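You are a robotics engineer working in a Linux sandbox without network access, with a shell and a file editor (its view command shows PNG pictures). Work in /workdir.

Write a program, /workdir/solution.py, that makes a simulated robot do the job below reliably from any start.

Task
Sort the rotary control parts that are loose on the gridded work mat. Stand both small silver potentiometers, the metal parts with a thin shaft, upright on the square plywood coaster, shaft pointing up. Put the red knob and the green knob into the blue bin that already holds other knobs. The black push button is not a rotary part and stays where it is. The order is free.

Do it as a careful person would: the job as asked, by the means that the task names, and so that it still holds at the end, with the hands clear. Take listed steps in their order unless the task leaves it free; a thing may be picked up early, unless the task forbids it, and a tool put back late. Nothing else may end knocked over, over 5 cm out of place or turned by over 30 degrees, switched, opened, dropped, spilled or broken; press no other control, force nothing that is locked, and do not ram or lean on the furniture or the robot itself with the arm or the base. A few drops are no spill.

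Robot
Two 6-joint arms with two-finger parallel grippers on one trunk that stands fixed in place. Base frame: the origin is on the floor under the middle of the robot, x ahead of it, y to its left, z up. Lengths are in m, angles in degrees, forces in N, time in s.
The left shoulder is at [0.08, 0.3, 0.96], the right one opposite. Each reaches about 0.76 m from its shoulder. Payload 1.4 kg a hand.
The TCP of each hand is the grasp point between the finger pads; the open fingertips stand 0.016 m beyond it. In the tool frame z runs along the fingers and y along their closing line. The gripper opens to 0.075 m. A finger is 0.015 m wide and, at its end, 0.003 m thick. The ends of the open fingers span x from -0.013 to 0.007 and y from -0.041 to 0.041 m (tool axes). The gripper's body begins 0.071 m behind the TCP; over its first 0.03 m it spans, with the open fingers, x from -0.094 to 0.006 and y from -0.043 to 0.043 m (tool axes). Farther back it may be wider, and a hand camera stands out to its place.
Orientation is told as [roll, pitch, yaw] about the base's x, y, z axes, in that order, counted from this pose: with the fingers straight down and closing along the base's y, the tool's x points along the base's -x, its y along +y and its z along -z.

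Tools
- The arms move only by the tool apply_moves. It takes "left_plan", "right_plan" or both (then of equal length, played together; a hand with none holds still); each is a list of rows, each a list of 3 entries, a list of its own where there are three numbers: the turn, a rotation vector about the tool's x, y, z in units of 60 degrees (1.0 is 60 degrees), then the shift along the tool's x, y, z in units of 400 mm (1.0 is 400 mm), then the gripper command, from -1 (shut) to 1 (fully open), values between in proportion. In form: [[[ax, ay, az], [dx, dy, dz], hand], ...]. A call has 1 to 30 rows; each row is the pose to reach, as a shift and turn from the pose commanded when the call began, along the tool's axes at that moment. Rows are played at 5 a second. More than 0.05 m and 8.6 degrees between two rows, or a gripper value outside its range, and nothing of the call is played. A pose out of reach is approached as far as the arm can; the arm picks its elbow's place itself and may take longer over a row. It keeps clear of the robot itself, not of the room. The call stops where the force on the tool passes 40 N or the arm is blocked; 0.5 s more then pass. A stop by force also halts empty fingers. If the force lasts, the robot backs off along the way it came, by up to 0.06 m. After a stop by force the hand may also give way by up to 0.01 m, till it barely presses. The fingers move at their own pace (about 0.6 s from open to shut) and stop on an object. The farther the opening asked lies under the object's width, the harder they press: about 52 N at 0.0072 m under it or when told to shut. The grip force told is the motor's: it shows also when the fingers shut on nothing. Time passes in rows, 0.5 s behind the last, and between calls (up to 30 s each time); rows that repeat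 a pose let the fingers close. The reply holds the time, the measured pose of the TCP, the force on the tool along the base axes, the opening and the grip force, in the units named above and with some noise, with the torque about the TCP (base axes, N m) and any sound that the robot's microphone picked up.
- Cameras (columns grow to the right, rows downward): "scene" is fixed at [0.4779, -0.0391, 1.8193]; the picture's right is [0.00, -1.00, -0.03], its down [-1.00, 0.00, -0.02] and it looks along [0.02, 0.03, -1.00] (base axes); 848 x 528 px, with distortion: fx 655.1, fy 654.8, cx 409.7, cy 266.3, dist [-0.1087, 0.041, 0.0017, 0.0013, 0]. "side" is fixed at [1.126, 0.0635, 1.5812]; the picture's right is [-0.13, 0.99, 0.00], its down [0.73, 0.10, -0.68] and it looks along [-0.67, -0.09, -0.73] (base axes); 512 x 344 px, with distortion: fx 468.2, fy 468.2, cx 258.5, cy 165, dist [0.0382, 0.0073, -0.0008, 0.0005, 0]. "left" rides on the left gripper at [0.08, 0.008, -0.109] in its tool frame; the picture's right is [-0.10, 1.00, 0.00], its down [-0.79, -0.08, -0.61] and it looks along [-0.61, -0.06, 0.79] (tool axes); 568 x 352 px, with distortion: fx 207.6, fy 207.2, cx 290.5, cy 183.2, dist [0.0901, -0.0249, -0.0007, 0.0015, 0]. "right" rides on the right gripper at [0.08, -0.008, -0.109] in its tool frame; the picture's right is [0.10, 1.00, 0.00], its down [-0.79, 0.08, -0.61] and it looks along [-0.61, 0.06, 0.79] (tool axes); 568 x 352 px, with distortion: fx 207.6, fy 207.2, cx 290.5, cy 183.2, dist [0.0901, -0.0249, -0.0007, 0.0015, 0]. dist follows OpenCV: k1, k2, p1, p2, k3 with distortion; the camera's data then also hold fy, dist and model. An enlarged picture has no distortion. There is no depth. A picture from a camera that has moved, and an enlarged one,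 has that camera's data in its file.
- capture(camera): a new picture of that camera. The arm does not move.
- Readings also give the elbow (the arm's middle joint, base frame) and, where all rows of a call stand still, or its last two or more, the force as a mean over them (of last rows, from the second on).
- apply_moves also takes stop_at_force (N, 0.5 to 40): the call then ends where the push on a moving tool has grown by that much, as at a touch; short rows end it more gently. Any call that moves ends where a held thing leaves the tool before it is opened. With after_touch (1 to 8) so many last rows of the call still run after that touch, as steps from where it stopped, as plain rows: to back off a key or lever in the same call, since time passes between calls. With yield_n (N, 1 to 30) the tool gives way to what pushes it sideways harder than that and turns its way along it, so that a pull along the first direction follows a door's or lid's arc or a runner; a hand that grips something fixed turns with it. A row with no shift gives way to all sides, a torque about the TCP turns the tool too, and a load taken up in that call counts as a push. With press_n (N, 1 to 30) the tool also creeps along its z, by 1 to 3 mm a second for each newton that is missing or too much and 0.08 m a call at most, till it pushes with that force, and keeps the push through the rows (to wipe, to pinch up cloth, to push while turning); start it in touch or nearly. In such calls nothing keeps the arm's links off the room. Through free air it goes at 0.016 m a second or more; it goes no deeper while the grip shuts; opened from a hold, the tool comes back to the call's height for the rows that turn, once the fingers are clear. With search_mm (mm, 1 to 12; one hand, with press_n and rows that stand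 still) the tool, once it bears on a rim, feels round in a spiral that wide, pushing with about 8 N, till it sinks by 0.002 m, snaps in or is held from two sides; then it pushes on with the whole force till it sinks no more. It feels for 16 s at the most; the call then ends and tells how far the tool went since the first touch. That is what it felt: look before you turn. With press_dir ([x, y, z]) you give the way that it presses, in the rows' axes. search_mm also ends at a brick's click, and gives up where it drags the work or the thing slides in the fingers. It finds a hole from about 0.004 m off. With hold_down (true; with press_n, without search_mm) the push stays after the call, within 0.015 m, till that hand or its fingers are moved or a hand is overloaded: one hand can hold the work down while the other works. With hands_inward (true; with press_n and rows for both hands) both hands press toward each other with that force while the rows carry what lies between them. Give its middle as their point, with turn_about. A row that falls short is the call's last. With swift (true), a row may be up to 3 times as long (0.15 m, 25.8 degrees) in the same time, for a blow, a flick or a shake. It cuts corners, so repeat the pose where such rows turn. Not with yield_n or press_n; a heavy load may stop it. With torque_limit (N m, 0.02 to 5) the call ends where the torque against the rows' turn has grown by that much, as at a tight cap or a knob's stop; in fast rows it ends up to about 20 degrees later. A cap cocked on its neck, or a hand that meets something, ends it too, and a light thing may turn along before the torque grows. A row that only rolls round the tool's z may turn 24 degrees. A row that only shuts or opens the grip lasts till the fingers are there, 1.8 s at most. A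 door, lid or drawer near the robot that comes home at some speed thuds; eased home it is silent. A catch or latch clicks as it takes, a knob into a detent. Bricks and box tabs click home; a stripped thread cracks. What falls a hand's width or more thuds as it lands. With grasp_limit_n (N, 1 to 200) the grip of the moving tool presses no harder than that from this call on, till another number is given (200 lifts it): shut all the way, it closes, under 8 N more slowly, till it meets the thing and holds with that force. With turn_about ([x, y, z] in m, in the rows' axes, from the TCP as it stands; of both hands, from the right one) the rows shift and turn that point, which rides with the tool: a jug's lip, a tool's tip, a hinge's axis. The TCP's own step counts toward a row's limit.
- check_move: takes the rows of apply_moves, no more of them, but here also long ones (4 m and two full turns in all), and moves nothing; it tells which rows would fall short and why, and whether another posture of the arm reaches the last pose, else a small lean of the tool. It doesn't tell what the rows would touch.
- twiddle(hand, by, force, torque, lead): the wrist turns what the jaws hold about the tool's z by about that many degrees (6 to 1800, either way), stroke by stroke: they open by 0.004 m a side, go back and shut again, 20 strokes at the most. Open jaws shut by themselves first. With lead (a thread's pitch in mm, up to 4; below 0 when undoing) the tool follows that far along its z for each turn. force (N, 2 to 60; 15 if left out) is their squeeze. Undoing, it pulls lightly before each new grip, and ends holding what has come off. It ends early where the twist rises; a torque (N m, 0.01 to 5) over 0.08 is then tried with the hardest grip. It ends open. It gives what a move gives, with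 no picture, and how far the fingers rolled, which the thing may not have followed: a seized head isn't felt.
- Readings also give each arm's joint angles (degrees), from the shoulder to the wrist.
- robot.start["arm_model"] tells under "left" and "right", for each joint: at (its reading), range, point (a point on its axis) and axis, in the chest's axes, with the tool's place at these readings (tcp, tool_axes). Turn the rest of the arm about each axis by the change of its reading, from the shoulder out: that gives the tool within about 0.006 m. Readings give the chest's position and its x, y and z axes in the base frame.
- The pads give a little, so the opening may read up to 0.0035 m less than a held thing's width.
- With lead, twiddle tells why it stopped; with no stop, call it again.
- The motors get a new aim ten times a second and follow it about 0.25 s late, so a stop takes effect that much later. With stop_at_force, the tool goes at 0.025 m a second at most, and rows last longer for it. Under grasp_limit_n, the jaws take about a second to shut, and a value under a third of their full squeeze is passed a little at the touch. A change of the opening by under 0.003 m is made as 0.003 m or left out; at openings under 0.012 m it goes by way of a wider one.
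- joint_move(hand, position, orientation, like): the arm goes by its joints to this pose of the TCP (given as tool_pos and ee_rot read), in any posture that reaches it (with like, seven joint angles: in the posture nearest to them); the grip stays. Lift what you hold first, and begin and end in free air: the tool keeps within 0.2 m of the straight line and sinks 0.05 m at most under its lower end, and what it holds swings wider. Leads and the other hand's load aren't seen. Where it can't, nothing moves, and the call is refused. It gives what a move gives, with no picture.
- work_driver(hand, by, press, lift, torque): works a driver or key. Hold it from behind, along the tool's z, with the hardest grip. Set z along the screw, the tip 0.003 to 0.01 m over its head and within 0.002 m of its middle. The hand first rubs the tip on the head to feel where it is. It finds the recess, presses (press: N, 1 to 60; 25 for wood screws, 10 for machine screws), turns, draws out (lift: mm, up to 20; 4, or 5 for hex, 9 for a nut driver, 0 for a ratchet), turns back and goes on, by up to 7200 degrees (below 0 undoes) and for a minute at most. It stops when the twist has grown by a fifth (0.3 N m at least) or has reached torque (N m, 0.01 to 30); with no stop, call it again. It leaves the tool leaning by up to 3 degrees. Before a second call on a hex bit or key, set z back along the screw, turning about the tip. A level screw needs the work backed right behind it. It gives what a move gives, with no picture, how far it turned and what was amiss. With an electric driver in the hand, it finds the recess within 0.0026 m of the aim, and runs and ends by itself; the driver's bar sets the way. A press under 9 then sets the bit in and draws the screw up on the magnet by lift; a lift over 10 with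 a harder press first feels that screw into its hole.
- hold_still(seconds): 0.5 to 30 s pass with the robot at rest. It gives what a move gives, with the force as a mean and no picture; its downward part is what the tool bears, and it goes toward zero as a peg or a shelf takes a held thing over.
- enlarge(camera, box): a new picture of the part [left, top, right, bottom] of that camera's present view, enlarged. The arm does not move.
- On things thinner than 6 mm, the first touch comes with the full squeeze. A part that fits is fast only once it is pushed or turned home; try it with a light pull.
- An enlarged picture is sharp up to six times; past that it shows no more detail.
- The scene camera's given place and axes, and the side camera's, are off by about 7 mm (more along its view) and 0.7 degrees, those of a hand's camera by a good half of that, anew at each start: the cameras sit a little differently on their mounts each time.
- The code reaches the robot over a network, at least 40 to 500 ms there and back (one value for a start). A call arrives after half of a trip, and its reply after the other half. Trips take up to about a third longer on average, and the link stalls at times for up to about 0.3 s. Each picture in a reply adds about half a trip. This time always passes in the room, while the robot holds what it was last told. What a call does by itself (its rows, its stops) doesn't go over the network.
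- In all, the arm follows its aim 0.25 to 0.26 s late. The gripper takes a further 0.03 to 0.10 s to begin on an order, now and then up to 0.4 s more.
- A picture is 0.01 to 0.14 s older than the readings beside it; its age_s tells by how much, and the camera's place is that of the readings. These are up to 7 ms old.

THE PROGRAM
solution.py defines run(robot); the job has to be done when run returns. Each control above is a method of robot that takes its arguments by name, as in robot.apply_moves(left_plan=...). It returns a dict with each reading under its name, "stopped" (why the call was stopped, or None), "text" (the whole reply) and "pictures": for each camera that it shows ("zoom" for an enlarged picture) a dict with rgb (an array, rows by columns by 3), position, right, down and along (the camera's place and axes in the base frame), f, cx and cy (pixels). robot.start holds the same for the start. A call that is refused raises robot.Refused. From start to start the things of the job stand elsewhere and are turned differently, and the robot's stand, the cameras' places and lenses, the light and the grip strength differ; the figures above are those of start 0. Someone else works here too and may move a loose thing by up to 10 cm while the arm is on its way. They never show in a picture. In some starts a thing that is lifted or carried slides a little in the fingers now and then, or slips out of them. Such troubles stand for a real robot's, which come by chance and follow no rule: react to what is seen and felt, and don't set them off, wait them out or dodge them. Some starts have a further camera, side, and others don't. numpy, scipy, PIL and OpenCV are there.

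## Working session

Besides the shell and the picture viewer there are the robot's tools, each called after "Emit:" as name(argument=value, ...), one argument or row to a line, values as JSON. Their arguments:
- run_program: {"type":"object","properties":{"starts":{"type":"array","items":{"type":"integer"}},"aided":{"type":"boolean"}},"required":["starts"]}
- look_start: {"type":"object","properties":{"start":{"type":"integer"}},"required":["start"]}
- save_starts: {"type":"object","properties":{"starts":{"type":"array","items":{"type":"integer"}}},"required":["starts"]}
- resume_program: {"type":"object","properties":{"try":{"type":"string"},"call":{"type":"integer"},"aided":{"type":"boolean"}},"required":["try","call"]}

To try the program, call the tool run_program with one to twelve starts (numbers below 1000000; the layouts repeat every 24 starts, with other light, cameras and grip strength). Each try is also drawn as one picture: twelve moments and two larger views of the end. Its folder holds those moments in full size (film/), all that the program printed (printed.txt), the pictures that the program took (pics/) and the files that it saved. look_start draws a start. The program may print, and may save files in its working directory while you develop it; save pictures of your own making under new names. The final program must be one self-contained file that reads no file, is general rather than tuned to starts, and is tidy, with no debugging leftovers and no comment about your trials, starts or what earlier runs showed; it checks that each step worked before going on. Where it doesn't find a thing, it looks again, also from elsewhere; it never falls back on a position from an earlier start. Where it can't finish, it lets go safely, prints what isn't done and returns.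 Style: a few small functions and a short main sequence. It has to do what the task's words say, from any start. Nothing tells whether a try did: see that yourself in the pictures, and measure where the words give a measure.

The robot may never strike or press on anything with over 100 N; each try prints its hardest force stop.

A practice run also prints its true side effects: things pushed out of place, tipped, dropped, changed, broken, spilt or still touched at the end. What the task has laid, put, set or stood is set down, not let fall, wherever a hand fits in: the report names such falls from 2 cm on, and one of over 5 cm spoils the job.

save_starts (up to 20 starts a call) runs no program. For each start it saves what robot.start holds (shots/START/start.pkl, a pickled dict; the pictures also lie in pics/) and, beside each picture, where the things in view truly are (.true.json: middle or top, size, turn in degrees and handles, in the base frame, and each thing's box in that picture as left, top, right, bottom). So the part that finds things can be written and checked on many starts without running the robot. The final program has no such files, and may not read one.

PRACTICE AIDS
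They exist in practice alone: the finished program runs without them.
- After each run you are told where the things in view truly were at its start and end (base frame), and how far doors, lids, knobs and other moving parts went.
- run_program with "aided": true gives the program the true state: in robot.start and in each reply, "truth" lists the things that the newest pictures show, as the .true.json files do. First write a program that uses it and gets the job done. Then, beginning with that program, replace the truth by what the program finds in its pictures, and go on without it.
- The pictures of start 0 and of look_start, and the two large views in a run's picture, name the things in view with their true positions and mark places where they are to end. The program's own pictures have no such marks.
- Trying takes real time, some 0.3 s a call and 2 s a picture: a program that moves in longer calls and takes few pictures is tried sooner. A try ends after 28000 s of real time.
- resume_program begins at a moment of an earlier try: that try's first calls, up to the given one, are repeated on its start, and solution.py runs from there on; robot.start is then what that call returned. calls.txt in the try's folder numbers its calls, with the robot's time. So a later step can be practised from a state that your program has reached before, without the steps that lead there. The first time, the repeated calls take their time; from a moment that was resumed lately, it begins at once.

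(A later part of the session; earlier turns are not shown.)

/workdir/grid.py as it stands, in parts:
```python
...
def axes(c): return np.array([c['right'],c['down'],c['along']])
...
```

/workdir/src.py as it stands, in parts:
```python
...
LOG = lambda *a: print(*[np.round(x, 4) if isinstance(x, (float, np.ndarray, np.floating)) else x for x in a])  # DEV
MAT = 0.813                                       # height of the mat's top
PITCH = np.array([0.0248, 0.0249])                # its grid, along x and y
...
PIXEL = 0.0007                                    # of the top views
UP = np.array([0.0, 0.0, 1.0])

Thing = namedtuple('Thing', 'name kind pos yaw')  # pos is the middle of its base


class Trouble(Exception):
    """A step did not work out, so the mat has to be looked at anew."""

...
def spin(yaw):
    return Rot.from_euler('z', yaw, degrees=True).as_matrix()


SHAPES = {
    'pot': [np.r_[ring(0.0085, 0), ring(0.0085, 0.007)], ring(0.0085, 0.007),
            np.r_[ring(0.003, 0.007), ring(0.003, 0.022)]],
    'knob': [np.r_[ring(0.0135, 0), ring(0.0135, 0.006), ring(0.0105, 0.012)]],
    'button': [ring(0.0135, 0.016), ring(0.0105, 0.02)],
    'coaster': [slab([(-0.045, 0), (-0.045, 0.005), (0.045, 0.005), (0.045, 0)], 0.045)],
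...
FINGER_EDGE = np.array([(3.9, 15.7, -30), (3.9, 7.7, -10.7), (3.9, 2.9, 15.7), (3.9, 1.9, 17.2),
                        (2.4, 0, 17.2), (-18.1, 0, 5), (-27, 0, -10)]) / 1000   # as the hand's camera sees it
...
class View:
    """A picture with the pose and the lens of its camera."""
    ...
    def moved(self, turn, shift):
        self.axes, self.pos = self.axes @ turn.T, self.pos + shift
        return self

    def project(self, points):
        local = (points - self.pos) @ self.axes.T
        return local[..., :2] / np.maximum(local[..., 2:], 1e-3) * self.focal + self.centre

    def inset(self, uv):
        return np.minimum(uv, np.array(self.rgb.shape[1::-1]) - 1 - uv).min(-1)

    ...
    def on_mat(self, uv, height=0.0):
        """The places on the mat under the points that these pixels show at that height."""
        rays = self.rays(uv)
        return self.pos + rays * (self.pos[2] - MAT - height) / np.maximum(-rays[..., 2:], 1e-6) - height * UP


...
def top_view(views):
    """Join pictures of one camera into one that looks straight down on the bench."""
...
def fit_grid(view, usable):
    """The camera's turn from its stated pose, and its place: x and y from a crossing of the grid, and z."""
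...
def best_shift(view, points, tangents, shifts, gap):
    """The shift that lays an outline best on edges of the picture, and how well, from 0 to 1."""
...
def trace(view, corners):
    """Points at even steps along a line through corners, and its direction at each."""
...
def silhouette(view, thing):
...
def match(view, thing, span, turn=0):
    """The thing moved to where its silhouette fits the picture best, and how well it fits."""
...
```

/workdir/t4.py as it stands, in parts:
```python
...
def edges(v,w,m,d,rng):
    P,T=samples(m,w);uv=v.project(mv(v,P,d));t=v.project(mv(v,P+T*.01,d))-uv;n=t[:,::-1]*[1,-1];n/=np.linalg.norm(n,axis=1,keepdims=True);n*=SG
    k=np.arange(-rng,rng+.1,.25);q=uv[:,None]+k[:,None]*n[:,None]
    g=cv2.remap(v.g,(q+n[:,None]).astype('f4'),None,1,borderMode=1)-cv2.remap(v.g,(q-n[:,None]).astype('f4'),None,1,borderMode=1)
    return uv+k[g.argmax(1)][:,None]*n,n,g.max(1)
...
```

```bash
cd /workdir
python - <<'E'
s=open('src.py').read()
s=s[:s.index('# Arms\n')]
s+='''def scan(robot, camera, whole, turn, shift):
    """A sharp top view of the bench, joined from enlarged parts of a camera's picture."""
    size = np.array(whole.rgb.shape[1::-1])
    places = whole.project(np.mgrid[0.47:0.86:0.02, -0.45:0.53:0.02, MAT:1].reshape(3, -1).T)
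    tiles = np.unique(places[whole.inset(places) > 0] * 3 // size, axis=0)
    boxes = [np.r_[tile * 0.31 * size, (tile * 0.31 + 0.38) * size].astype(int).tolist() for tile in tiles]
    return top_view([View(robot.enlarge(camera=camera, box=box)['pictures']['zoom']).moved(turn, shift) for box in boxes])


def colours(top):
    """Masks of the colours that matter, judged against the mat's own."""
    small = cv2.resize(top.rgb, None, fx=1 / 8, fy=1 / 8, interpolation=cv2.INTER_AREA)
    mat = np.median(small[small.min(2) > 0], axis=0)
    rgb = cv2.GaussianBlur(top.rgb, (0, 0), 0.8) / mat + 0.1
    r, g, b = rgb.transpose(2, 0, 1)
    light, grey = rgb.mean(2), rgb.max(2) < 1.2 * rgb.min(2)
    local = light / cv2.resize(ndi.median_filter(small.mean(2) / mat.mean() + 0.1, 11), light.shape[::-1])
    return dict(mat=grey & (light > 0.6) & (light < 1.8), wood=(light > 1.6) & (r > b),
                blue=b > 1.4 * np.maximum(r, g), red=r > 1.7 * np.maximum(g, b), green=g > 1.35 * np.maximum(r, b),
                silver=4 * (ndi.minimum_filter(np.maximum(local, light), 3) - 1.05) * grey, dark=5 * (0.95 - local),
                brown=(r > 1.15 * b) & (r > 1.08 * g) & (r < 1.6 * g),
                busy=ndi.gaussian_gradient_magnitude(np.log(light), 1) > 0.025)


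class Mat:
    """The mat as the scene camera shows it: its edges and a crossing of its grid."""

    def __init__(self, robot):
        self.robot, self.turn, self.shift = robot, np.eye(3), np.zeros(3)
        top = self.look()
        plain = ndi.uniform_filter(colours(top)['mat'].astype(np.float32), 21) > 0.5
        labels, _ = ndi.label(plain)
        pixels = np.argwhere(labels == np.bincount(labels[plain]).argmax())[::10, ::-1]
        self.edges = np.percentile(top.on_mat(pixels)[:, :2], [1, 99], axis=0)
        self.turn, place = fit_grid(top, self.covers)
        self.crossing, self.shift[2] = top.pos[:2] - place[:2], place[2] - top.pos[2]
        self.edges = np.percentile(top.moved(self.turn, self.shift).on_mat(pixels)[:, :2], [1, 99], axis=0)
        LOG('mat edges', self.edges.ravel(), 'crossing', self.crossing)  # DEV

    def look(self):
        return scan(self.robot, 'scene', View(self.robot.start['pictures']['scene']), self.turn, self.shift)

    def covers(self, points, margin=0.0):
        return ((points[..., :2] > self.edges[0] + margin) & (points[..., :2] < self.edges[1] - margin)).all(-1)


# Finding the things

def spots(top, mask, inner, outer, height, count=1):
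    """The places where a disc lies on the mask and a ring round it does not, best first, each with its score."""
    n = int(1.2 * outer / PIXEL)
    r = np.hypot(*np.mgrid[-n:n + 1, -n:n + 1]) * PIXEL
    disc, band = r < inner, (r > outer) & (r < 1.2 * outer)
    scores = cv2.filter2D(np.clip(mask, 0, 1).astype(np.float32), -1, disc / disc.sum() - band / band.sum())
    for _ in range(count):
        _, score, _, uv = cv2.minMaxLoc(scores)
        cv2.circle(scores, uv, int(2 * inner / PIXEL), 0, -1)
        yield top.on_mat(uv, height), score


def within(thing, points, margin=0.0):
    """Whether points lie over the footprint of a thing, at least that far from its edges."""
    half = np.abs(SHAPES[thing.kind][0][:, :2]).max(0)
    return (np.abs((points - thing.pos) @ spin(thing.yaw))[..., :2] < half - margin).all(-1)


def find_large(top, masks):
    for name, colour, sizes, span, turn in (('bin', 'blue', (0.06, 0.12, 0.045), 0.03, 30),
                                            ('coaster', 'wood', (0.042, 0.066, 0.005), 0.012, 45)):
        for pos, cover in spots(top, masks[colour], *sizes):
            thing, fit = match(top, Thing(name, name, pos, 0), span, turn)
            LOG('  ', name, thing.pos, round(thing.yaw), round(cover, 2), round(fit, 2))  # DEV
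            if cover > 0.6 and fit > 0.5:
                yield thing


def find_knobs(top, masks, things):
    for colour in ('red', 'green'):
        for pos, cover in spots(top, masks[colour], 0.013, 0.017, 0.009):
            on_floor = 'bin' in things and within(things['bin'], pos)
            knob, fit = match(top, Thing(colour + ' knob', 'knob', pos + on_floor * BIN_FLOOR * UP, 0), 0.007)
            LOG('  ', colour, knob.pos, round(cover, 2), round(fit, 2))  # DEV
            if cover > 0.2 and fit > 0.45:
                yield knob


def find_button(top, masks, things):
    found = [match(top, Thing('button', 'button', pos, 0), 0.008)
             for pos, _ in spots(top, masks['dark'], 0.012, 0.02, 0.018, 5)
             if not any(within(thing, pos) for thing in things.values())]
    LOG('   button', [(t.pos.round(4), round(f, 2)) for t, f in found][:2])  # DEV
    return [button for button, fit in sorted(found, key=lambda f: -f[1])[:1] if fit > 0.45]


def find_pots(top, masks, things):
    """On the mat a potentiometer is a silver disc with a brown tab; on the plain coaster it is what has edges."""
    places = top.on_mat(np.dstack(np.indices(top.rgb.shape[:2])[::-1]), 0.007)
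    free = ~np.any([within(thing, places, -0.002) for thing in things.values()], axis=0)
    likely = []
    for pos, cover in spots(top, masks['silver'] * free, 0.008, 0.0115, 0.007, 5):
        tab = (masks['brown'] & free & (np.linalg.norm(places - pos, axis=2) < 0.017)).sum() * PIXEL ** 2
        likely.append((pos, cover / 2 + min(tab / 8e-5, 0.5)))
    if 'coaster' in things:
        busy = ndi.maximum_filter(masks['busy'] & within(things['coaster'], places, 0.004), 4)
        likely += [(pos + COASTER_TOP * UP, cover) for pos, cover in spots(top, busy, 0.009, 0.018, 0.012, 2)]
    found = [(*match(top, Thing('pot', 'pot', pos, 0), 0.006), evidence) for pos, evidence in likely]
    LOG('   pots', [(*t.pos.round(4), round(e, 2), round(f, 2)) for t, f, e in found if e > 0.3])  # DEV
    return [pot for pot, fit, evidence in sorted(found, key=lambda f: -f[1] - f[2]) if fit > 0.4 and evidence > 0.55]


def find_things(top, things):
    """Add what a top view shows to the things that are known already."""
    masks = colours(top)
    for thing in find_large(top, masks):
        things.setdefault(thing.name, thing)
    for finder in (find_knobs, find_button, find_pots):
        for thing in finder(top, masks, things):
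            name = thing.name if thing.kind != 'pot' else POTS[POTS[0] in things]
            things.setdefault(name, thing._replace(name=name))
    return things


# Arms

LINKS = np.array([0.264, 0.2522, 0.074])          # upper arm, forearm, wrist
HAND = np.array([0.0437, 0, 0.1665])              # from the wrist to the TCP, tool axes
DOWN = np.diag([-1.0, 1, -1])
LIMITS = np.radians([[-90, -80, 9, -71, -80, -110], [90, 110, 155, 99, 80, 110]])
FRICTION = np.radians([[-0.18, -1.1, -0.6, -0.25, -0.2, -0.2], [0.18, 0.8, 0.45, 0.3, 0.2, 0.2]])   # lag, each way
FULL_OPENING = 0.075


def attitude(yaw, tilt):
    """The tool's axes with level jaws and the fingers tilted forward."""
    return Rot.from_euler('ZY', np.stack(np.broadcast_arrays(yaw, -tilt), -1), degrees=True).as_matrix() @ DOWN


def turn_between(a, b):
    """Rotation vectors from a to b, in a's axes."""
    return Rot.from_matrix(np.swapaxes(a, -1, -2) @ b).as_rotvec()


def backed_off(pos, rot, lift):
    """A place above pos, drawn back a little so that it stays in reach."""
    return pos + lift * (UP - 0.4 * np.cross(rot[..., 1], UP))


def reachable(q):
    return ((q > LIMITS[0]) & (q < LIMITS[1])).all(-1)


class Arm:
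    """One arm. Its joint angles q are as the motors read them; its poses are the true ones over the mat."""

    def __init__(self, robot, hand):
        self.robot, self.hand = robot, hand
        self.side = 1 if hand == 'left' else -1
        self.shoulder = np.array(robot.start['chest position']) + [0.06, 0.3 * self.side, 0]
        self.camera = np.array([0.08, 0.008 * self.side, -0.109])
        self.error, self.overshoot, self.sightings = np.zeros(9), np.zeros(3), []
        self.opening = FULL_OPENING
        self.read(robot.start)
        self.reset()

    def forward(self, q):
        pitch = q[..., 1:4].cumsum(-1)
        reach = 0.02 + np.sin(pitch) @ LINKS
        wrist = np.stack([reach * np.cos(q[..., 0]), reach * np.sin(q[..., 0]), np.cos(pitch) @ LINKS], -1)
        rot = (Rot.from_euler('ZYX', np.stack([q[..., 0], pitch[..., 2] - np.pi, q[..., 4]], -1))
               * Rot.from_rotvec(q[..., 5:] * UP)).as_matrix() @ DOWN
        return self.shoulder + wrist + rot @ HAND, rot

    def inverse(self, pos, rot):
        x, y, z = (pos - rot @ HAND - self.shoulder).T
        yaw = np.arctan2(y, x)
        pitch, roll, twist = (Rot.from_rotvec(-yaw[..., None] * UP) * Rot.from_matrix(rot @ DOWN)).as_euler('YXZ').T
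        out, up = np.hypot(x, y) - 0.02 + LINKS[2] * np.sin(pitch), z + LINKS[2] * np.cos(pitch)
        bend = np.arccos(np.clip((out ** 2 + up ** 2 - LINKS[:2] @ LINKS[:2]) / (2 * LINKS[:2].prod()), -1, 1))
        upper = np.arctan2(out, up) - np.arctan2(LINKS[1] * np.sin(bend), LINKS[0] + LINKS[1] * np.cos(bend))
        return np.stack([yaw, upper, bend, pitch + np.pi - upper - bend, roll, twist], -1)

    def pose(self, q=None):
        pos, rot = self.forward((self.q if q is None else q) + self.error[:6])
        return pos + self.error[6:], rot

    def joints(self, pos, rot):
        return self.inverse(pos - self.error[6:], rot) - self.error[:6]

    def read(self, reply):
        self.reply = reply  # DEV
        self.width = reply[self.hand + '_gripper_width']
        self.reading = (np.array(reply[self.hand + '_tool_pos']),
                        Rot.from_euler('xyz', reply[self.hand + '_ee_rot'], degrees=True).as_matrix() @ DOWN)
        self.q = self.inverse(*self.reading)

    def reset(self):
        """Command the pose that the arm is in, so that the commanded pose is known."""
        self.aim = pos, rot = self.reading
        angles = Rot.from_matrix(rot @ DOWN).as_euler('xyz', degrees=True)
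        self.read(self.robot.joint_move(hand=self.hand, position=pos.tolist(), orientation=angles.tolist()))

    def play(self, turns, shifts, **options):
        grip = 2 * self.opening / FULL_OPENING - 1
        rows = [[(np.degrees(turn) / 60).tolist(), (shift / 0.4).tolist(), grip] for turn, shift in zip(turns, shifts)]
        reply = self.robot.apply_moves(**{self.hand + '_plan': rows}, **options)
        self.read(reply)
        if reply['stopped']:
            LOG(reply['text'][:600])  # DEV
            self.reset()
            raise Trouble(f"the {self.hand} arm was stopped: {reply['stopped']}")

    def move(self, goal, step=0.02):
        """Go straight in the joints, each one led by as much as its friction makes it lag."""
        rows = int(np.abs(goal - self.q) @ [0.5, 0.35, 0.2, 0.15, 0.15, 0.15] / step) + 2
        path = np.r_[np.linspace(self.q, goal, rows), [goal]] + np.where(goal > self.q, FRICTION[1], FRICTION[0])
        path[:, 2] = np.maximum(path[:, 2], 0.8 * LIMITS[0, 2])
        for first in range(0, len(path), 30):
            pos, rot = self.forward(path[first:first + 30])
            (from_pos, from_rot), self.aim = self.aim, (pos[-1], rot[-1])
            self.play(turn_between(from_rot, rot), (pos - from_pos) @ from_rot)
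        miss = self.pose()[0] - self.pose(goal)[0]
        LOG('    move', rows, 'to', self.pose(goal)[0], 'err', (miss * 1e3).round(1), 'bend', round(np.degrees(self.q[2])), 'F', self.reply[self.hand + '_contact_force'], 'w', self.width, 't', self.reply['t'])  # DEV
        if np.linalg.norm(miss) > 0.025:
            self.reset()
            raise Trouble(f'the {self.hand} arm is held back')

    def descend(self, pos, rot):
        """Come down to a pose, allowing for how the last descents missed. Gives this one's miss."""
        self.move(self.joints(pos - self.overshoot, rot), 0.008)
        return self.pose()[0] - pos

    def settle(self, pos, rot, slack=(0.003, 0.003, 0.002)):
        """Come down to a pose in free air, anew if it is missed: the joints land true only from one side."""
        for _ in range(6):
            miss = self.descend(pos, rot)
            self.overshoot = np.clip(self.overshoot + miss / 2, -0.005, 0.005)
            if (np.abs(miss) < slack).all():
                return
            self.move(self.joints(backed_off(pos, rot, 0.014), rot), 0.008)
        raise Trouble(f'the {self.hand} hand does not settle')

    def grip(self, opening):
        self.opening = opening
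        self.play(np.zeros((6, 3)), np.zeros((6, 3)), grasp_limit_n=30)
        LOG('    grip', opening, 'w', self.width, self.reply[self.hand + '_grip_force'], 'at', self.pose()[0], 'F', self.reply[self.hand + '_contact_force'])  # DEV

    def look(self, box=None):
        """A picture from the hand, or a part of it enlarged, with the camera where it is reckoned to be."""
        reply = self.robot.enlarge(camera=self.hand, box=box) if box else self.robot.capture(camera=self.hand)
        view = View(reply['pictures']['zoom' if box else self.hand])
        pos, rot = self.pose()
        return view.moved(rot @ self.reading[1].T, pos + rot @ self.camera - view.pos)

    def find_camera(self):
        """Measure where the camera sits on the hand, from the outlines of the open fingers."""
        view = self.look([205, 125, 375, 230])
        pos, rot = self.pose()
        fingers = [(FINGER_EDGE + [0, self.width / 2, 0]) * [1, side, 1] @ rot.T + pos for side in (-1, 1)]
        tips = np.array([finger[3] for finger in fingers])
        square, offset = np.mgrid[-20:21, -20:21].reshape(2, -1).T / 20 @ view.axes[:2], np.zeros(3)
        for span, gap in ((0.012, 3), (0.002, 1.5), (0.001, 1.5)):
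            shifts, scores = zip(*[best_shift(view, *trace(view, f + offset), span * square, gap) for f in fingers])
            seen = view.project(tips + offset + shifts)
            fit = least_squares(lambda shift: (view.project(tips + shift) - seen).ravel(), offset)
            offset = fit.x
        LOG('    fingers', (offset @ rot * 1e3).round(1), np.array(scores).round(2), np.abs(fit.fun).max())  # DEV
        if min(scores) < 0.25 or np.abs(fit.fun).max() > 4 or np.linalg.norm(offset) > 0.025:
            raise Trouble('the fingers are not clear in the picture')
        self.camera = self.camera - offset @ rot

    def locate(self, mat, landmarks=()):
        """Find the hand's true pose on the grid; landmarks tell which cell it is over. Gives the picture."""
        view = self.look()
        pos, rot = self.pose()

        def usable(points):
            rays = (points - view.pos) @ rot
            at_fingers = self.camera - rays * 0.073 / np.minimum(rays[:, :1], -1e-6)
            hidden = (at_fingers[:, 2] < 0.022) & (np.abs(at_fingers[:, 1]) < 0.075)
            return mat.covers(points) & ~hidden & (np.linalg.norm(rays, axis=1) < min(0.35, 5 * (view.pos[2] - MAT)))

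        turn, place = fit_grid(view, usable)
        shift = place + np.r_[mat.crossing, 0] - view.pos
        shift[:2] = (shift[:2] + PITCH / 2) % PITCH - PITCH / 2
        view.moved(turn, shift)
        if landmarks:
            view.moved(np.eye(3), -cells_off(view, landmarks))
        self.sightings.append((self.q, view.pos - turn @ rot @ self.camera, turn @ rot))
        self.fit_error()
        LOG('    locate: camera', (shift * 1e3).round(1), 'tcp', ((self.sightings[-1][1] - pos) * 1e3).round(1), 'dq', np.degrees(self.error[:6]).round(1), (self.error[6:] * 1e3).round(1))  # DEV
        return view

    def fit_error(self):
        """Offsets of the joints and of the base that explain the sightings, above all the last."""
        q, pos, rot = map(np.array, zip(*self.sightings))
        weights = np.r_[np.ones(len(q) - 1) / np.sqrt(len(q)), 20][:, None]

        def miss(error):
            reckoned = self.forward(q + error[:6])
            misses = np.c_[(reckoned[0] + error[6:] - pos) / 0.003, turn_between(rot, reckoned[1]) / 0.015]
            return np.r_[(weights * misses).ravel(), error[:6] / 0.03, error[6:] / 0.008]

        self.error = least_squares(miss, self.error).x


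def cells_off(view, landmarks):
    """By how many whole cells of the grid the things appear shifted in a view."""
    shifts = np.mgrid[-2:3, -2:3, 0:1].reshape(3, -1).T * [*PITCH, 0]
    outlines = [silhouette(view, thing) for thing in landmarks if view.inset(view.project(thing.pos)) > 10]
    scores = np.array([sum(best_shift(view, *outline, shift[None], 1.5)[1] for outline in outlines) for shift in shifts])
    LOG('    cell', shifts[scores.argmax()], len(outlines), np.sort(scores)[::-1][:3].round(2))  # DEV
    if scores.max() < np.sort(scores)[-2] + 0.25:
        raise Trouble('the things are not clear in the picture')
    return shifts[scores.argmax()]


# Planning

Hold = namedtuple('Hold', 'low opening loose radius widths stiffness')
HOLDS = {'pot': Hold(0.0115, 0.026, 0.024, 0.0085, (0.002, 0.009), 4),
         'knob': Hold(0.0015, 0.042, 0.035, 0.0135, (0.019, 0.031), 15)}
HOVER = 0.03
YAWS, TILTS = np.arange(-60, 61, 6), np.arange(0, 63, 2)
Job = namedtuple('Job', 'cost arm thing pick place target')


def block(*spans, step=0.01):
    """Points along the edges of a box."""
    points = np.stack(np.meshgrid(*[np.linspace(a, b, int((b - a) / step) + 2) for a, b in spans]), -1).reshape(-1, 3)
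    return points[((points == points.min(0)) | (points == points.max(0))).sum(1) > 1]


def hand_points(side, opening):
    """Points on the fingers, the gripper's body and the camera with its stalk, in tool axes."""
    z = np.arange(0.016, -0.07, -0.007)
    thickness = np.interp(z, [-0.044, -0.015, 0.016], [0.025, 0.010, 0.003])
    back = np.interp(z, [-0.05, -0.035, 0.016], [-0.094, -0.058, -0.007])
    fingers = [np.c_[0.007 + a * (back - 0.007), s * (opening / 2 + b * thickness), z]
               for a, b in ((0, 0), (0, 1), (0.5, 1), (1, 1)) for s in (-1, 1)]
    camera = block(*[(-0.011, 0.011)] * 3, step=0.02) @ Rot.from_euler('y', 0.66).as_matrix() + [0.089, 0.009 * side, -0.121]
    return np.vstack([*fingers, camera, block((-0.094, 0.007), (-0.047, 0.047), (-0.086, -0.066), step=0.012),
                      block((-0.075, -0.013), (-0.031, 0.031), (-0.22, -0.09), step=0.03),
                      block((-0.015, 0.08), (0.004 * side - 0.004, 0.004 * side + 0.004), (-0.129, -0.119), step=0.012)])


def distance(thing, points):
    """How far points are from a thing."""
    x, y, z = np.moveaxis((points - thing.pos) @ spin(thing.yaw), -1, 0)
    if thing.kind == 'bin':
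        ahead, across = np.abs(x) - 0.0935, np.abs(y) - 0.0635
        walls = np.abs(np.maximum(x - 0.0935, across)) - 0.0015, np.maximum(z - 0.09, 0.68 * (z - 0.14 - 1.07 * x))
        solids = [(np.maximum(walls[0], ahead - 0.0015), walls[1]),
                  (np.maximum(np.abs(x + 0.0935), across) - 0.0015, z - 0.043),
                  (np.maximum(x - BIN_STOCK, np.maximum(ahead, across)), z - BIN_FLOOR - KNOB_HEIGHT)]
    elif thing.kind == 'coaster':
        solids = [(np.maximum(np.abs(x), np.abs(y)) - 0.045, z - COASTER_TOP)]
    else:
        corners = np.vstack(SHAPES[thing.kind])
        solids = [(np.hypot(x, y) - corners[:, 0].max(), z - corners[:, 2].max())]
    return np.min([np.hypot(np.maximum(beside, 0), np.maximum(above, 0)) for beside, above in solids], axis=0)


def clearance(pos, rot, body, things):
    """The least distance of the hand from the things, and of all but its fingertips from the mat, for each pose."""
    points = pos[:, None] + body @ np.swapaxes(rot, 1, 2)
    least = np.minimum((points[:, body[:, 2] < -0.05, 2] - MAT).min(1), 0.03)
    for thing in things:
        size = np.abs(np.vstack(SHAPES[thing.kind])).max(0) + 0.03
        near = (np.abs(points - thing.pos) < size * [1.3, 1.3, 1]).all(-1)
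        np.minimum.at(least, np.nonzero(near)[0], distance(thing, points[near]))
    return least


def risk(gap):
    return np.where(gap > 0.002, (0.012 / np.maximum(gap, 0.002)) ** 2, np.inf)


def grasp_pose(spot, yaw, tilt, low):
    """The pose with the pads' ends astride a spot and the fingers' lowest corner that high above it."""
    rot, slope = attitude(yaw, tilt), np.radians(tilt)[..., None]
    return spot + UP * (low + 0.006 * (np.cos(slope) + np.sin(slope))) - rot @ [0.001, 0, 0.010], rot


def stance_costs(arm, spots, low, opening, things):
    """How awkward it is to bring the hand down to each spot, by tilt; and the best yaw for each."""
    i, tilt, yaw = [a.ravel() for a in np.meshgrid(np.arange(len(spots)), TILTS, YAWS, indexing='ij')]
    pos, rot = grasp_pose(spots[i], yaw, tilt, low)
    q = arm.joints(pos, rot)
    ok = reachable(q) & reachable(arm.joints(backed_off(pos, rot, HOVER), rot))
    _, _, bend, _, roll, twist = np.degrees(q[ok]).T
    costs = np.full(len(i), np.inf)
    costs[ok] = (15 / (bend - 5)) ** 2 + (roll / 40) ** 2 + (twist / 70) ** 2 + ((tilt[ok] - 25) / 50) ** 2
    body = hand_points(arm.side, opening)
    for part in np.array_split(np.flatnonzero(ok), ok.sum() // 1000 + 1):
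        gaps = [clearance(backed_off(pos[part], rot[part], lift), rot[part], body, things) for lift in (0, HOVER)]
        costs[part] += risk(np.minimum(*gaps))
    costs = costs.reshape(len(spots), len(TILTS), len(YAWS))
    return costs.min(2), YAWS[costs.argmin(2)]


def coaster_spots(coaster, things):
    offsets = np.mgrid[-3:4, -3:4, 0:1].reshape(3, -1).T * 0.01
    spots = coaster.pos + offsets @ spin(coaster.yaw).T + COASTER_TOP * UP
    free = np.all([np.linalg.norm(spots - thing.pos, axis=1) > 0.032 for thing in things if thing.kind == 'pot'] or [True], axis=0)
    return spots, np.where(free, (np.abs(offsets).max(1) / 0.025) ** 4, np.inf)


def bin_spots(tray, things):
    """Spots on the bin's floor or just over it, and as a last choice on the knobs that it holds."""
    offsets = [(BIN_STOCK + x, y, BIN_FLOOR + drop, (drop / 0.009) ** 2) for x in (0.017, 0.03, 0.055)
               for y in (-0.022, -0.011, 0, 0.011, 0.022) for drop in (0, 0.007, 0.014)]
    offsets += [(BIN_STOCK - 0.014, y, BIN_FLOOR + KNOB_HEIGHT + drop, 10 + (drop / 0.009) ** 2)
                for y in (-0.03, -0.015, 0, 0.015, 0.03) for drop in (0.002, 0.008, 0.014)]
    spots, costs = tray.pos + np.array(offsets)[:, :3] @ spin(tray.yaw).T, np.array(offsets)[:, 3]
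    for knob in (thing for thing in things if thing.kind == 'knob'):
        costs = costs + np.where(np.linalg.norm((spots - knob.pos)[:, :2], axis=1) < 0.031,
                                 np.where(spots[:, 2] < knob.pos[2] + KNOB_HEIGHT, np.inf, 10), 0)
    return spots, costs


def relay_spots(mat, things):
    spots = np.mgrid[0.5:0.66:0.03, -0.09:0.1:0.03, MAT:1].reshape(3, -1).T
    free = mat.covers(spots, 0.025) & (np.min([distance(thing, spots) for thing in things], axis=0) > 0.03)
    return spots, np.where(free, 4, np.inf)


def best_job(arm, thing, others, spots, extra, target):
    """The least awkward way for one arm to bring a thing to one of the spots."""
    hold = HOLDS[thing.kind]
    spots, extra = spots[np.isfinite(extra)], extra[np.isfinite(extra)]
    (pick,), (pick_yaws,) = stance_costs(arm, thing.pos[None], hold.low, hold.opening, others)
    if np.isinf(pick).all() or not len(spots):
        return Job(np.inf, *[None] * 5)
    place, place_yaws = stance_costs(arm, spots, hold.low, hold.loose, others)
    costs = pick[:, None] + place[:, None] + ((TILTS[:, None] - TILTS) / hold.stiffness) ** 2 + extra[:, None, None]
    ranks = costs.min((1, 2))
    if target and not any(other.kind == thing.kind and within(target, other.pos) for other in others):
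        apart = np.linalg.norm((spots[:, None] - spots)[..., :2], axis=2) > 0.038
        ranks = ranks + np.minimum(np.where(apart, place.min(1) + extra, np.inf).min(1), 30)
    k = ranks.argmin()
    i, j = np.unravel_index(costs[k].argmin(), costs[k].shape)
    lean = hold.radius * abs(np.sin(np.radians(TILTS[i] - TILTS[j])))
    LOG('     ', arm.hand, thing.name, 'cost', costs[k, i, j], 'pick', pick[i], (pick_yaws[i], TILTS[i]), 'place', place[k, j], extra[k], (place_yaws[k, j], TILTS[j]), spots[k] - (target.pos if target else 0))  # DEV
    return Job(costs[k, i, j], arm, thing, grasp_pose(thing.pos, pick_yaws[i], TILTS[i], hold.low),
               grasp_pose(spots[k], place_yaws[k, j], TILTS[j], hold.low + lean), target)


def jobs_for(thing, things, arms, mat):
    """Ways to sort a thing: straight to its place, or to a spot where the other arm can take it over."""
    hold, target = HOLDS[thing.kind], things[TARGETS[thing.kind]]
    others = [other for other in things.values() if other is not thing]
    spots, extra = (coaster_spots if thing.kind == 'pot' else bin_spots)(target, others)
    jobs = [best_job(arm, thing, others, spots, extra, target) for arm in arms]
    if min(job.cost for job in jobs) > 9:
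        stops, tolls = relay_spots(mat, others)
        for giver, taker in (arms, arms[::-1]):
            retake = stance_costs(taker, stops, hold.low, hold.opening, others)[0].min(1)
            finish = (stance_costs(taker, spots, hold.low, hold.loose, others)[0].min(1) + extra).min()
            jobs.append(best_job(giver, thing, others, stops, tolls + retake + finish, None))
    return [job for job in jobs if np.isfinite(job.cost)]


def route(arm, goal, things, load=()):
    """Joint angles to pass through on the way to a goal: clear of the things, and low with a load."""
    body = np.vstack([hand_points(arm.side, max(arm.opening, arm.width)), *load])

    def detours(q):
        pos, rot = arm.pose(q)
        inward = np.r_[np.cos(q[0]), np.sin(q[0]), 0]
        ways = [arm.joints(backed_off(pos, rot, lift) - back * inward, rot)
                for lift in (0, 0.02, 0.045, 0.075) for back in (0, 0.05, 0.12) if lift or back]
        return [q] + [way for way in ways if reachable(way)]

    def cost(a, b):
        pos, rot = arm.pose(np.linspace(a, b, int(np.abs(b - a).max() / 0.035) + 2))
        gaps = np.minimum(clearance(pos, rot, body, things), pos[:, 2] - MAT - 0.012)
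        toll = (0.015 / np.maximum(gaps, 0.001)) ** 3 + 1 + 40 * len(load) * (pos[:, 2] - MAT)
        return toll[1:] @ np.linalg.norm(np.diff(pos, axis=0), axis=1)

    starts, ends = [[(cost(q, way), way) for way in detours(q)] for q in (arm.q, goal)]
    total, a, b = min(((c + cost(a, b) + d, a, b) for c, a in starts for d, b in ends), key=lambda way: way[0])
    LOG('    route cost', total, 'via', arm.pose(a)[0], arm.pose(b)[0])  # DEV
    return [q for q in (a, b) if q is not arm.q and q is not goal] + [goal]


# Doing the job

def travel(arm, pos, rot, things, load=()):
    for q in route(arm, arm.joints(pos, rot), things, load):
        arm.move(q)


def park(arm, things):
    travel(arm, np.array([0.30, 0.38 * arm.side, 0.94]), attitude(12 * arm.side, 10), things)
    arm.reset()


def lookouts(arm, mat):
    """Poses above all things from which the hand's camera overlooks the mat."""
    for y in (0.2, 0.08, 0.32):
        yield np.array([mat.edges[0, 0] + 0.03, y * arm.side, 0.945]), attitude(np.degrees(y - 0.3) * arm.side, 30)


def calibrate(arm, mat, things):
    for pose in lookouts(arm, mat):
        try:
            travel(arm, *pose, things)
            arm.find_camera()
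            arm.locate(mat, things)
            break
        except Trouble as trouble:
            print(f'Looking again: {trouble}.')
    park(arm, things)


def survey(mat, arms):
    things = find_things(mat.look(), {})
    return things


def unsorted(things):
    """The names of the things that are not seen in their places."""
    return [name for name, kind in zip(POTS + KNOBS, ('pot', 'pot', 'knob', 'knob'))
            if not (name in things and TARGETS[kind] in things and within(things[TARGETS[kind]], things[name].pos, 0.008))]


def confirm(view, thing):
    """The thing as the hand's camera sees it, provided that it still is where it was."""
    seen, fit = match(view, thing, 0.006)
    LOG('    confirm', thing.name, round(fit, 2), ((seen.pos - thing.pos) * 1e3).round(1))  # DEV
    if fit < 0.3:
        raise Trouble(f'the {thing.name} is no longer where it was')
    return seen


def holds(arm, thing):
    narrowest, widest = HOLDS[thing.kind].widths
    return arm.opening == 0 and narrowest < arm.width < widest


def check_hold(arm, thing):
    if not holds(arm, thing):
        raise Trouble(f'the {thing.name} is not in the fingers')


def pick_up(job, mat, things):
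    arm, thing, (pos, rot) = job.arm, job.thing, job.pick
    arm.opening = HOLDS[thing.kind].opening
    travel(arm, backed_off(pos, rot, HOVER), rot, things)
    confirm(arm.locate(mat), thing)
    arm.settle(pos, rot)
    arm.grip(0)
    check_hold(arm, thing)
    arm.move(arm.joints(backed_off(pos, rot, HOVER), rot), 0.008)
    check_hold(arm, thing)


def set_down(arm, thing, pos, rot):
    """Lower the held thing till it stands, let go and rise."""
    arm.settle(backed_off(pos, rot, 0.012), rot, (0.004, 0.004, 0.006))
    miss = arm.descend(pos - 0.001 * UP, rot)
    if miss[2] > 0.0025:
        arm.descend(pos - min(miss[2], 0.005) * UP, rot)
    LOG('    set down', ((arm.pose()[0] - pos) * 1e3).round(1))  # DEV
    arm.grip(HOLDS[thing.kind].loose)
    arm.move(arm.joints(backed_off(pos, rot, HOVER), rot), 0.008)


def transfer(job, mat, things):
    arm, thing, (pos, rot) = job.arm, job.thing, job.place
    others = [other for other in things if other is not thing]
    load = [(np.vstack(SHAPES[thing.kind])[::3] + thing.pos - job.pick[0]) @ job.pick[1]]
    pick_up(job, mat, things)
    travel(arm, backed_off(pos, rot, HOVER), rot, others, load)
    check_hold(arm, thing)
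    view = arm.locate(mat)
    if job.target:
        confirm(view, job.target)
    set_down(arm, thing, pos, rot)
    arm.look()  # DEV


def run(robot):
    arms = [Arm(robot, hand) for hand in ('left', 'right')]
    for arm in arms:
        park(arm, [])
    mat = Mat(robot)
    things = survey(mat, arms)
    for arm in arms:
        calibrate(arm, mat, list(things.values()))
    for _ in range(10):
        jobs = [job for name in unsorted(things) if name in things for job in jobs_for(things[name], things, arms, mat)]
        if not jobs:
            break
        job = min(jobs, key=lambda job: job.cost)
        LOG('JOB', job.arm.hand, job.thing.name, job.thing.pos, '->', job.place[0], job.cost)  # DEV
        try:
            transfer(job, mat, list(things.values()))
        except Trouble as trouble:
            print(f'Looking again: {trouble}.')
            if holds(job.arm, job.thing):
                set_down(job.arm, job.thing, *job.place)
            job.arm.grip(HOLDS[job.thing.kind].opening)
        park(job.arm, list(things.values()))
        things = survey(mat, arms)
    print('Not done:', ', '.join(unsorted(things))) if unsorted(things) else print('All four parts are in their places.')
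'''
s=s.replace('''UP = np.array([0.0, 0.0, 1.0])
''','''UP = np.array([0.0, 0.0, 1.0])
COASTER_TOP, BIN_FLOOR, KNOB_HEIGHT = 0.005, 0.003, 0.012
BIN_STOCK = -0.02                                 # the bin's own knobs lie in front of this x, from its middle

POTS, KNOBS = ('first potentiometer', 'second potentiometer'), ('red knob', 'green knob')
TARGETS = {'pot': 'coaster', 'knob': 'bin'}
''')
open('src.py','w').write(s)
E
cat > t5.py <<'E'
import src,pickle,time,sys
from src import *
L=pickle.load(open('layouts.pkl','rb'))
src.LOG=lambda *a:OUT.append(' '.join(str(np.round(x,3) if isinstance(x,(float,np.ndarray)) else x) for x in a))
class Rb:
    def joint_move(s,**k):return s.start
for st,(top,ph,tr,dp) in pickle.load(open('viz/tops.pkl','rb')).items():
    OUT=[];t=time.time()
    v=View(dict(rgb=top.rgb,position=top.pos,right=top.axes[0],down=top.axes[1],along=top.axes[2],f=top.focal[0],cx=top.centre[0],cy=top.centre[1]))
    T=find_things(v,{});l=L[st%24];true=l['pots']+l['knobs']+[l['bin'],l['co'],l['btn']]
    print(st,len(T),[round(min(np.linalg.norm(t.pos[:2]+dp-x) for x in true)*1e3,1) for t in T.values()],round(time.time()-t,1),[tuple(map(float,x)) for x in __import__('re').findall(r'([\d.]+), ([\d.]+)\)',OUT[-1])])
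    D=pickle.load(open(f'runs/008_start{st}/log.pkl','rb'));OUT=[]
    m=Mat.__new__(Mat);m.crossing=-ph;m.edges=np.array([l['bin']+[.08-.305,.245-.58],l['bin']+[.38,.82]])-dp
    for h in('left','right'):
        r=Rb();r.start=pickle.load(open('shots/0/start.pkl','rb'));a=Arm(r,h);x=D[h][1];a.reading=x['read'];a.q=a.inverse(*a.reading)
        r.capture=lambda camera:dict(pictures={h:x['pic']})
        try:a.locate(m,list(T.values()))
        except Trouble as e:OUT.append(str(e))
    print('     ',' |'.join(o.strip()[:46] for o in OUT if 'locate' not in o))
E
python t5.py
```

```text
50 7 [1.4, 0.2, 0.7, 0.4, 0.2, 0.4, 0.3] 2.2 [(0.92, 0.65), (0.9, 0.65), (0.36, 0.48), (0.33, 0.38), (0.31, 0.62)]
      grid [568 628] 1.0 turn [ 3.1  -0.88 -0.39] h  |cell [0. 0. 0.] 7 [5.18 2.23 2.19] |grid [314 348] 1.0 turn [1.28 1.65 0.7 ] h 0.1 |cell [0.    0.025 0.   ] 6 [4.46 2.28 2.21]
53 7 [1.0, 0.2, 0.8, 1.2, 0.3, 0.9, 0.8] 1.9 [(0.94, 0.8), (0.93, 0.74), (0.35, 0.53), (0.33, 0.49), (0.32, 0.67)]
      grid [411 498] 1.0 turn [ 1.49  1.6  -1.85] h  |cell [0. 0. 0.] 7 [4.78 2.09 1.98] |grid [240 342] 1.0 turn [-1.02 -1.63  1.9 ] h  |cell [0.025 0.    0.   ] 4 [2.88 1.83 1.71]
54 7 [0.8, 0.7, 0.6, 0.6, 0.4, 1.4, 0.3] 1.8 [(0.92, 0.68), (0.91, 0.68), (0.37, 0.51), (0.35, 0.5), (0.34, 0.54)]
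      grid [472 459] 1.0 turn [-1.44  1.77 -0.82] h  |cell [0. 0. 0.] 7 [5.27 1.74 1.55] |grid [738 703] 0.96 turn [-1.34  2.87 -3.77] h |cell [ 0.    -0.025  0.   ] 5 [3.46 1.78 1.7 ]
57 7 [0.5, 0.3, 0.7, 1.0, 0.2, 0.3, 0.7] 1.8 [(0.94, 0.76), (0.91, 0.68), (0.35, 0.5), (0.85, 0.33), (0.84, 0.44)]
      grid [141 164] 1.0 turn [ 0.85 -0.17 -2.9 ] h  |cell [0. 0. 0.] 7 [5.22 2.45 2.18] |too little of the grid is in view
58 7 [1.0, 0.3, 0.5, 0.6, 0.4, 0.4, 1.4] 1.8 [(0.92, 0.71), (0.91, 0.74), (0.34, 0.7), (0.34, 0.53), (0.33, 0.53)]
      grid [528 600] 1.0 turn [0.33 1.32 1.55] h 0.1 |cell [0. 0. 0.] 7 [5.65 1.94 1.93] |grid [241 364] 1.0 turn [ 0.85  0.86 -1.77] h  |cell [0. 0. 0.] 3 [1.89 1.18 1.13]
59 7 [1.0, 0.2, 0.4, 0.7, 0.4, 0.6, 0.1] 1.8 [(0.89, 0.61), (0.89, 0.56), (0.83, 0.2), (0.83, 0.22), (0.31, 0.46)]
      grid [429 600] 1.0 turn [-1.28  1.38  0.32] h  |cell [0. 0. 0.] 6 [3.45 1.46 1.42] |grid [293 420] 1.0 turn [-0.42  0.3  -0.49] h  |cell [0. 0. 0.] 7 [5.16 1.9  1.79]
62 7 [0.7, 0.2, 0.5, 0.3, 0.4, 1.1, 1.2] 1.7 [(0.94, 0.77), (0.91, 0.7), (0.33, 0.55), (0.79, 0.41)]
      grid [141 260] 1.0 turn [-1.49 -0.93 -0.33] h  |cell [0. 0. 0.] 6 [3.7  1.73 1.69] |grid [197 235] 1.0 turn [-0.35 -0.17  1.17] h  |cell [0. 0. 0.] 7 [4.85 2.34 2.3 ]
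63 7 [1.1, 0.3, 0.7, 0.9, 0.4, 0.4, 1.2] 1.7 [(0.92, 0.71), (0.39, 0.48), (0.89, 0.71), (0.35, 0.48), (0.35, 0.46)]
      grid [526 634] 1.0 turn [-2.84 -2.03  0.18] h  |cell [0. 0. 0.] 7 [4.85 2.03 1.97] |grid [648 740] 1.0 turn [ 1.18 -3.48  1.66] h  |cell [0. 0. 0.] 6 [3.75 2.35 2.34]
67 7 [1.3, 0.2, 0.6, 0.3, 0.5, 0.4, 0.8] 1.8 [(0.93, 0.72), (0.92, 0.73), (0.35, 0.36), (0.34, 0.53), (0.31, 0.67)]
      grid [406 462] 1.0 turn [-0.32  2.03 -0.39] h  |cell [ 0.    -0.025  0.   ] 7 [5.05 2.22 1.97] |grid [308 388] 1.0 turn [ 0.74 -0.79  3.29] h  |cell [0. 0. 0.] 5 [3.45 1.96 1.89]
69 7 [1.3, 0.3, 0.1, 0.6, 0.6, 1.2, 305.2] 1.7 [(0.93, 0.42), (0.92, 0.68), (0.32, 0.39), (0.81, 0.43)]
      grid [ 809 1035] 1.0 turn [-0.72 -2.62  1.35]  |cell [0. 0. 0.] 6 [4.35 2.1  2.04] |grid [608 614] 0.99 turn [ 2.25  0.58 -2.45] h |cell [0. 0. 0.] 4 [3.18 1.69 1.67]
70 7 [0.2, 0.2, 0.7, 0.8, 0.5, 0.5, 0.1] 1.9 [(0.94, 0.74), (0.91, 0.68), (0.37, 0.47), (0.83, 0.54), (0.33, 0.51)]
      grid [1129 1359] 1.0 turn [ 1.26  0.67 -1.89]  |cell [0. 0. 0.] 7 [5.11 2.04 2.04] |grid [610 517] 1.0 turn [ 1.63 -1.64 -4.87] h  |cell [0. 0. 0.] 6 [3.65 1.96 1.73]
71 7 [0.9, 0.3, 0.3, 0.6, 0.4, 0.6, 0.1] 1.9 [(0.92, 0.7), (0.92, 0.68), (0.33, 0.71)]
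      grid [ 903 1006] 0.98 turn [ 0.03 -1.41  3.4 ] |cell [0. 0. 0.] 6 [3.97 1.9  1.83] |grid [728 773] 1.0 turn [-0.91 -1.91  0.55] h  |cell [0. 0. 0.] 7 [4.88 1.87 1.86]
```

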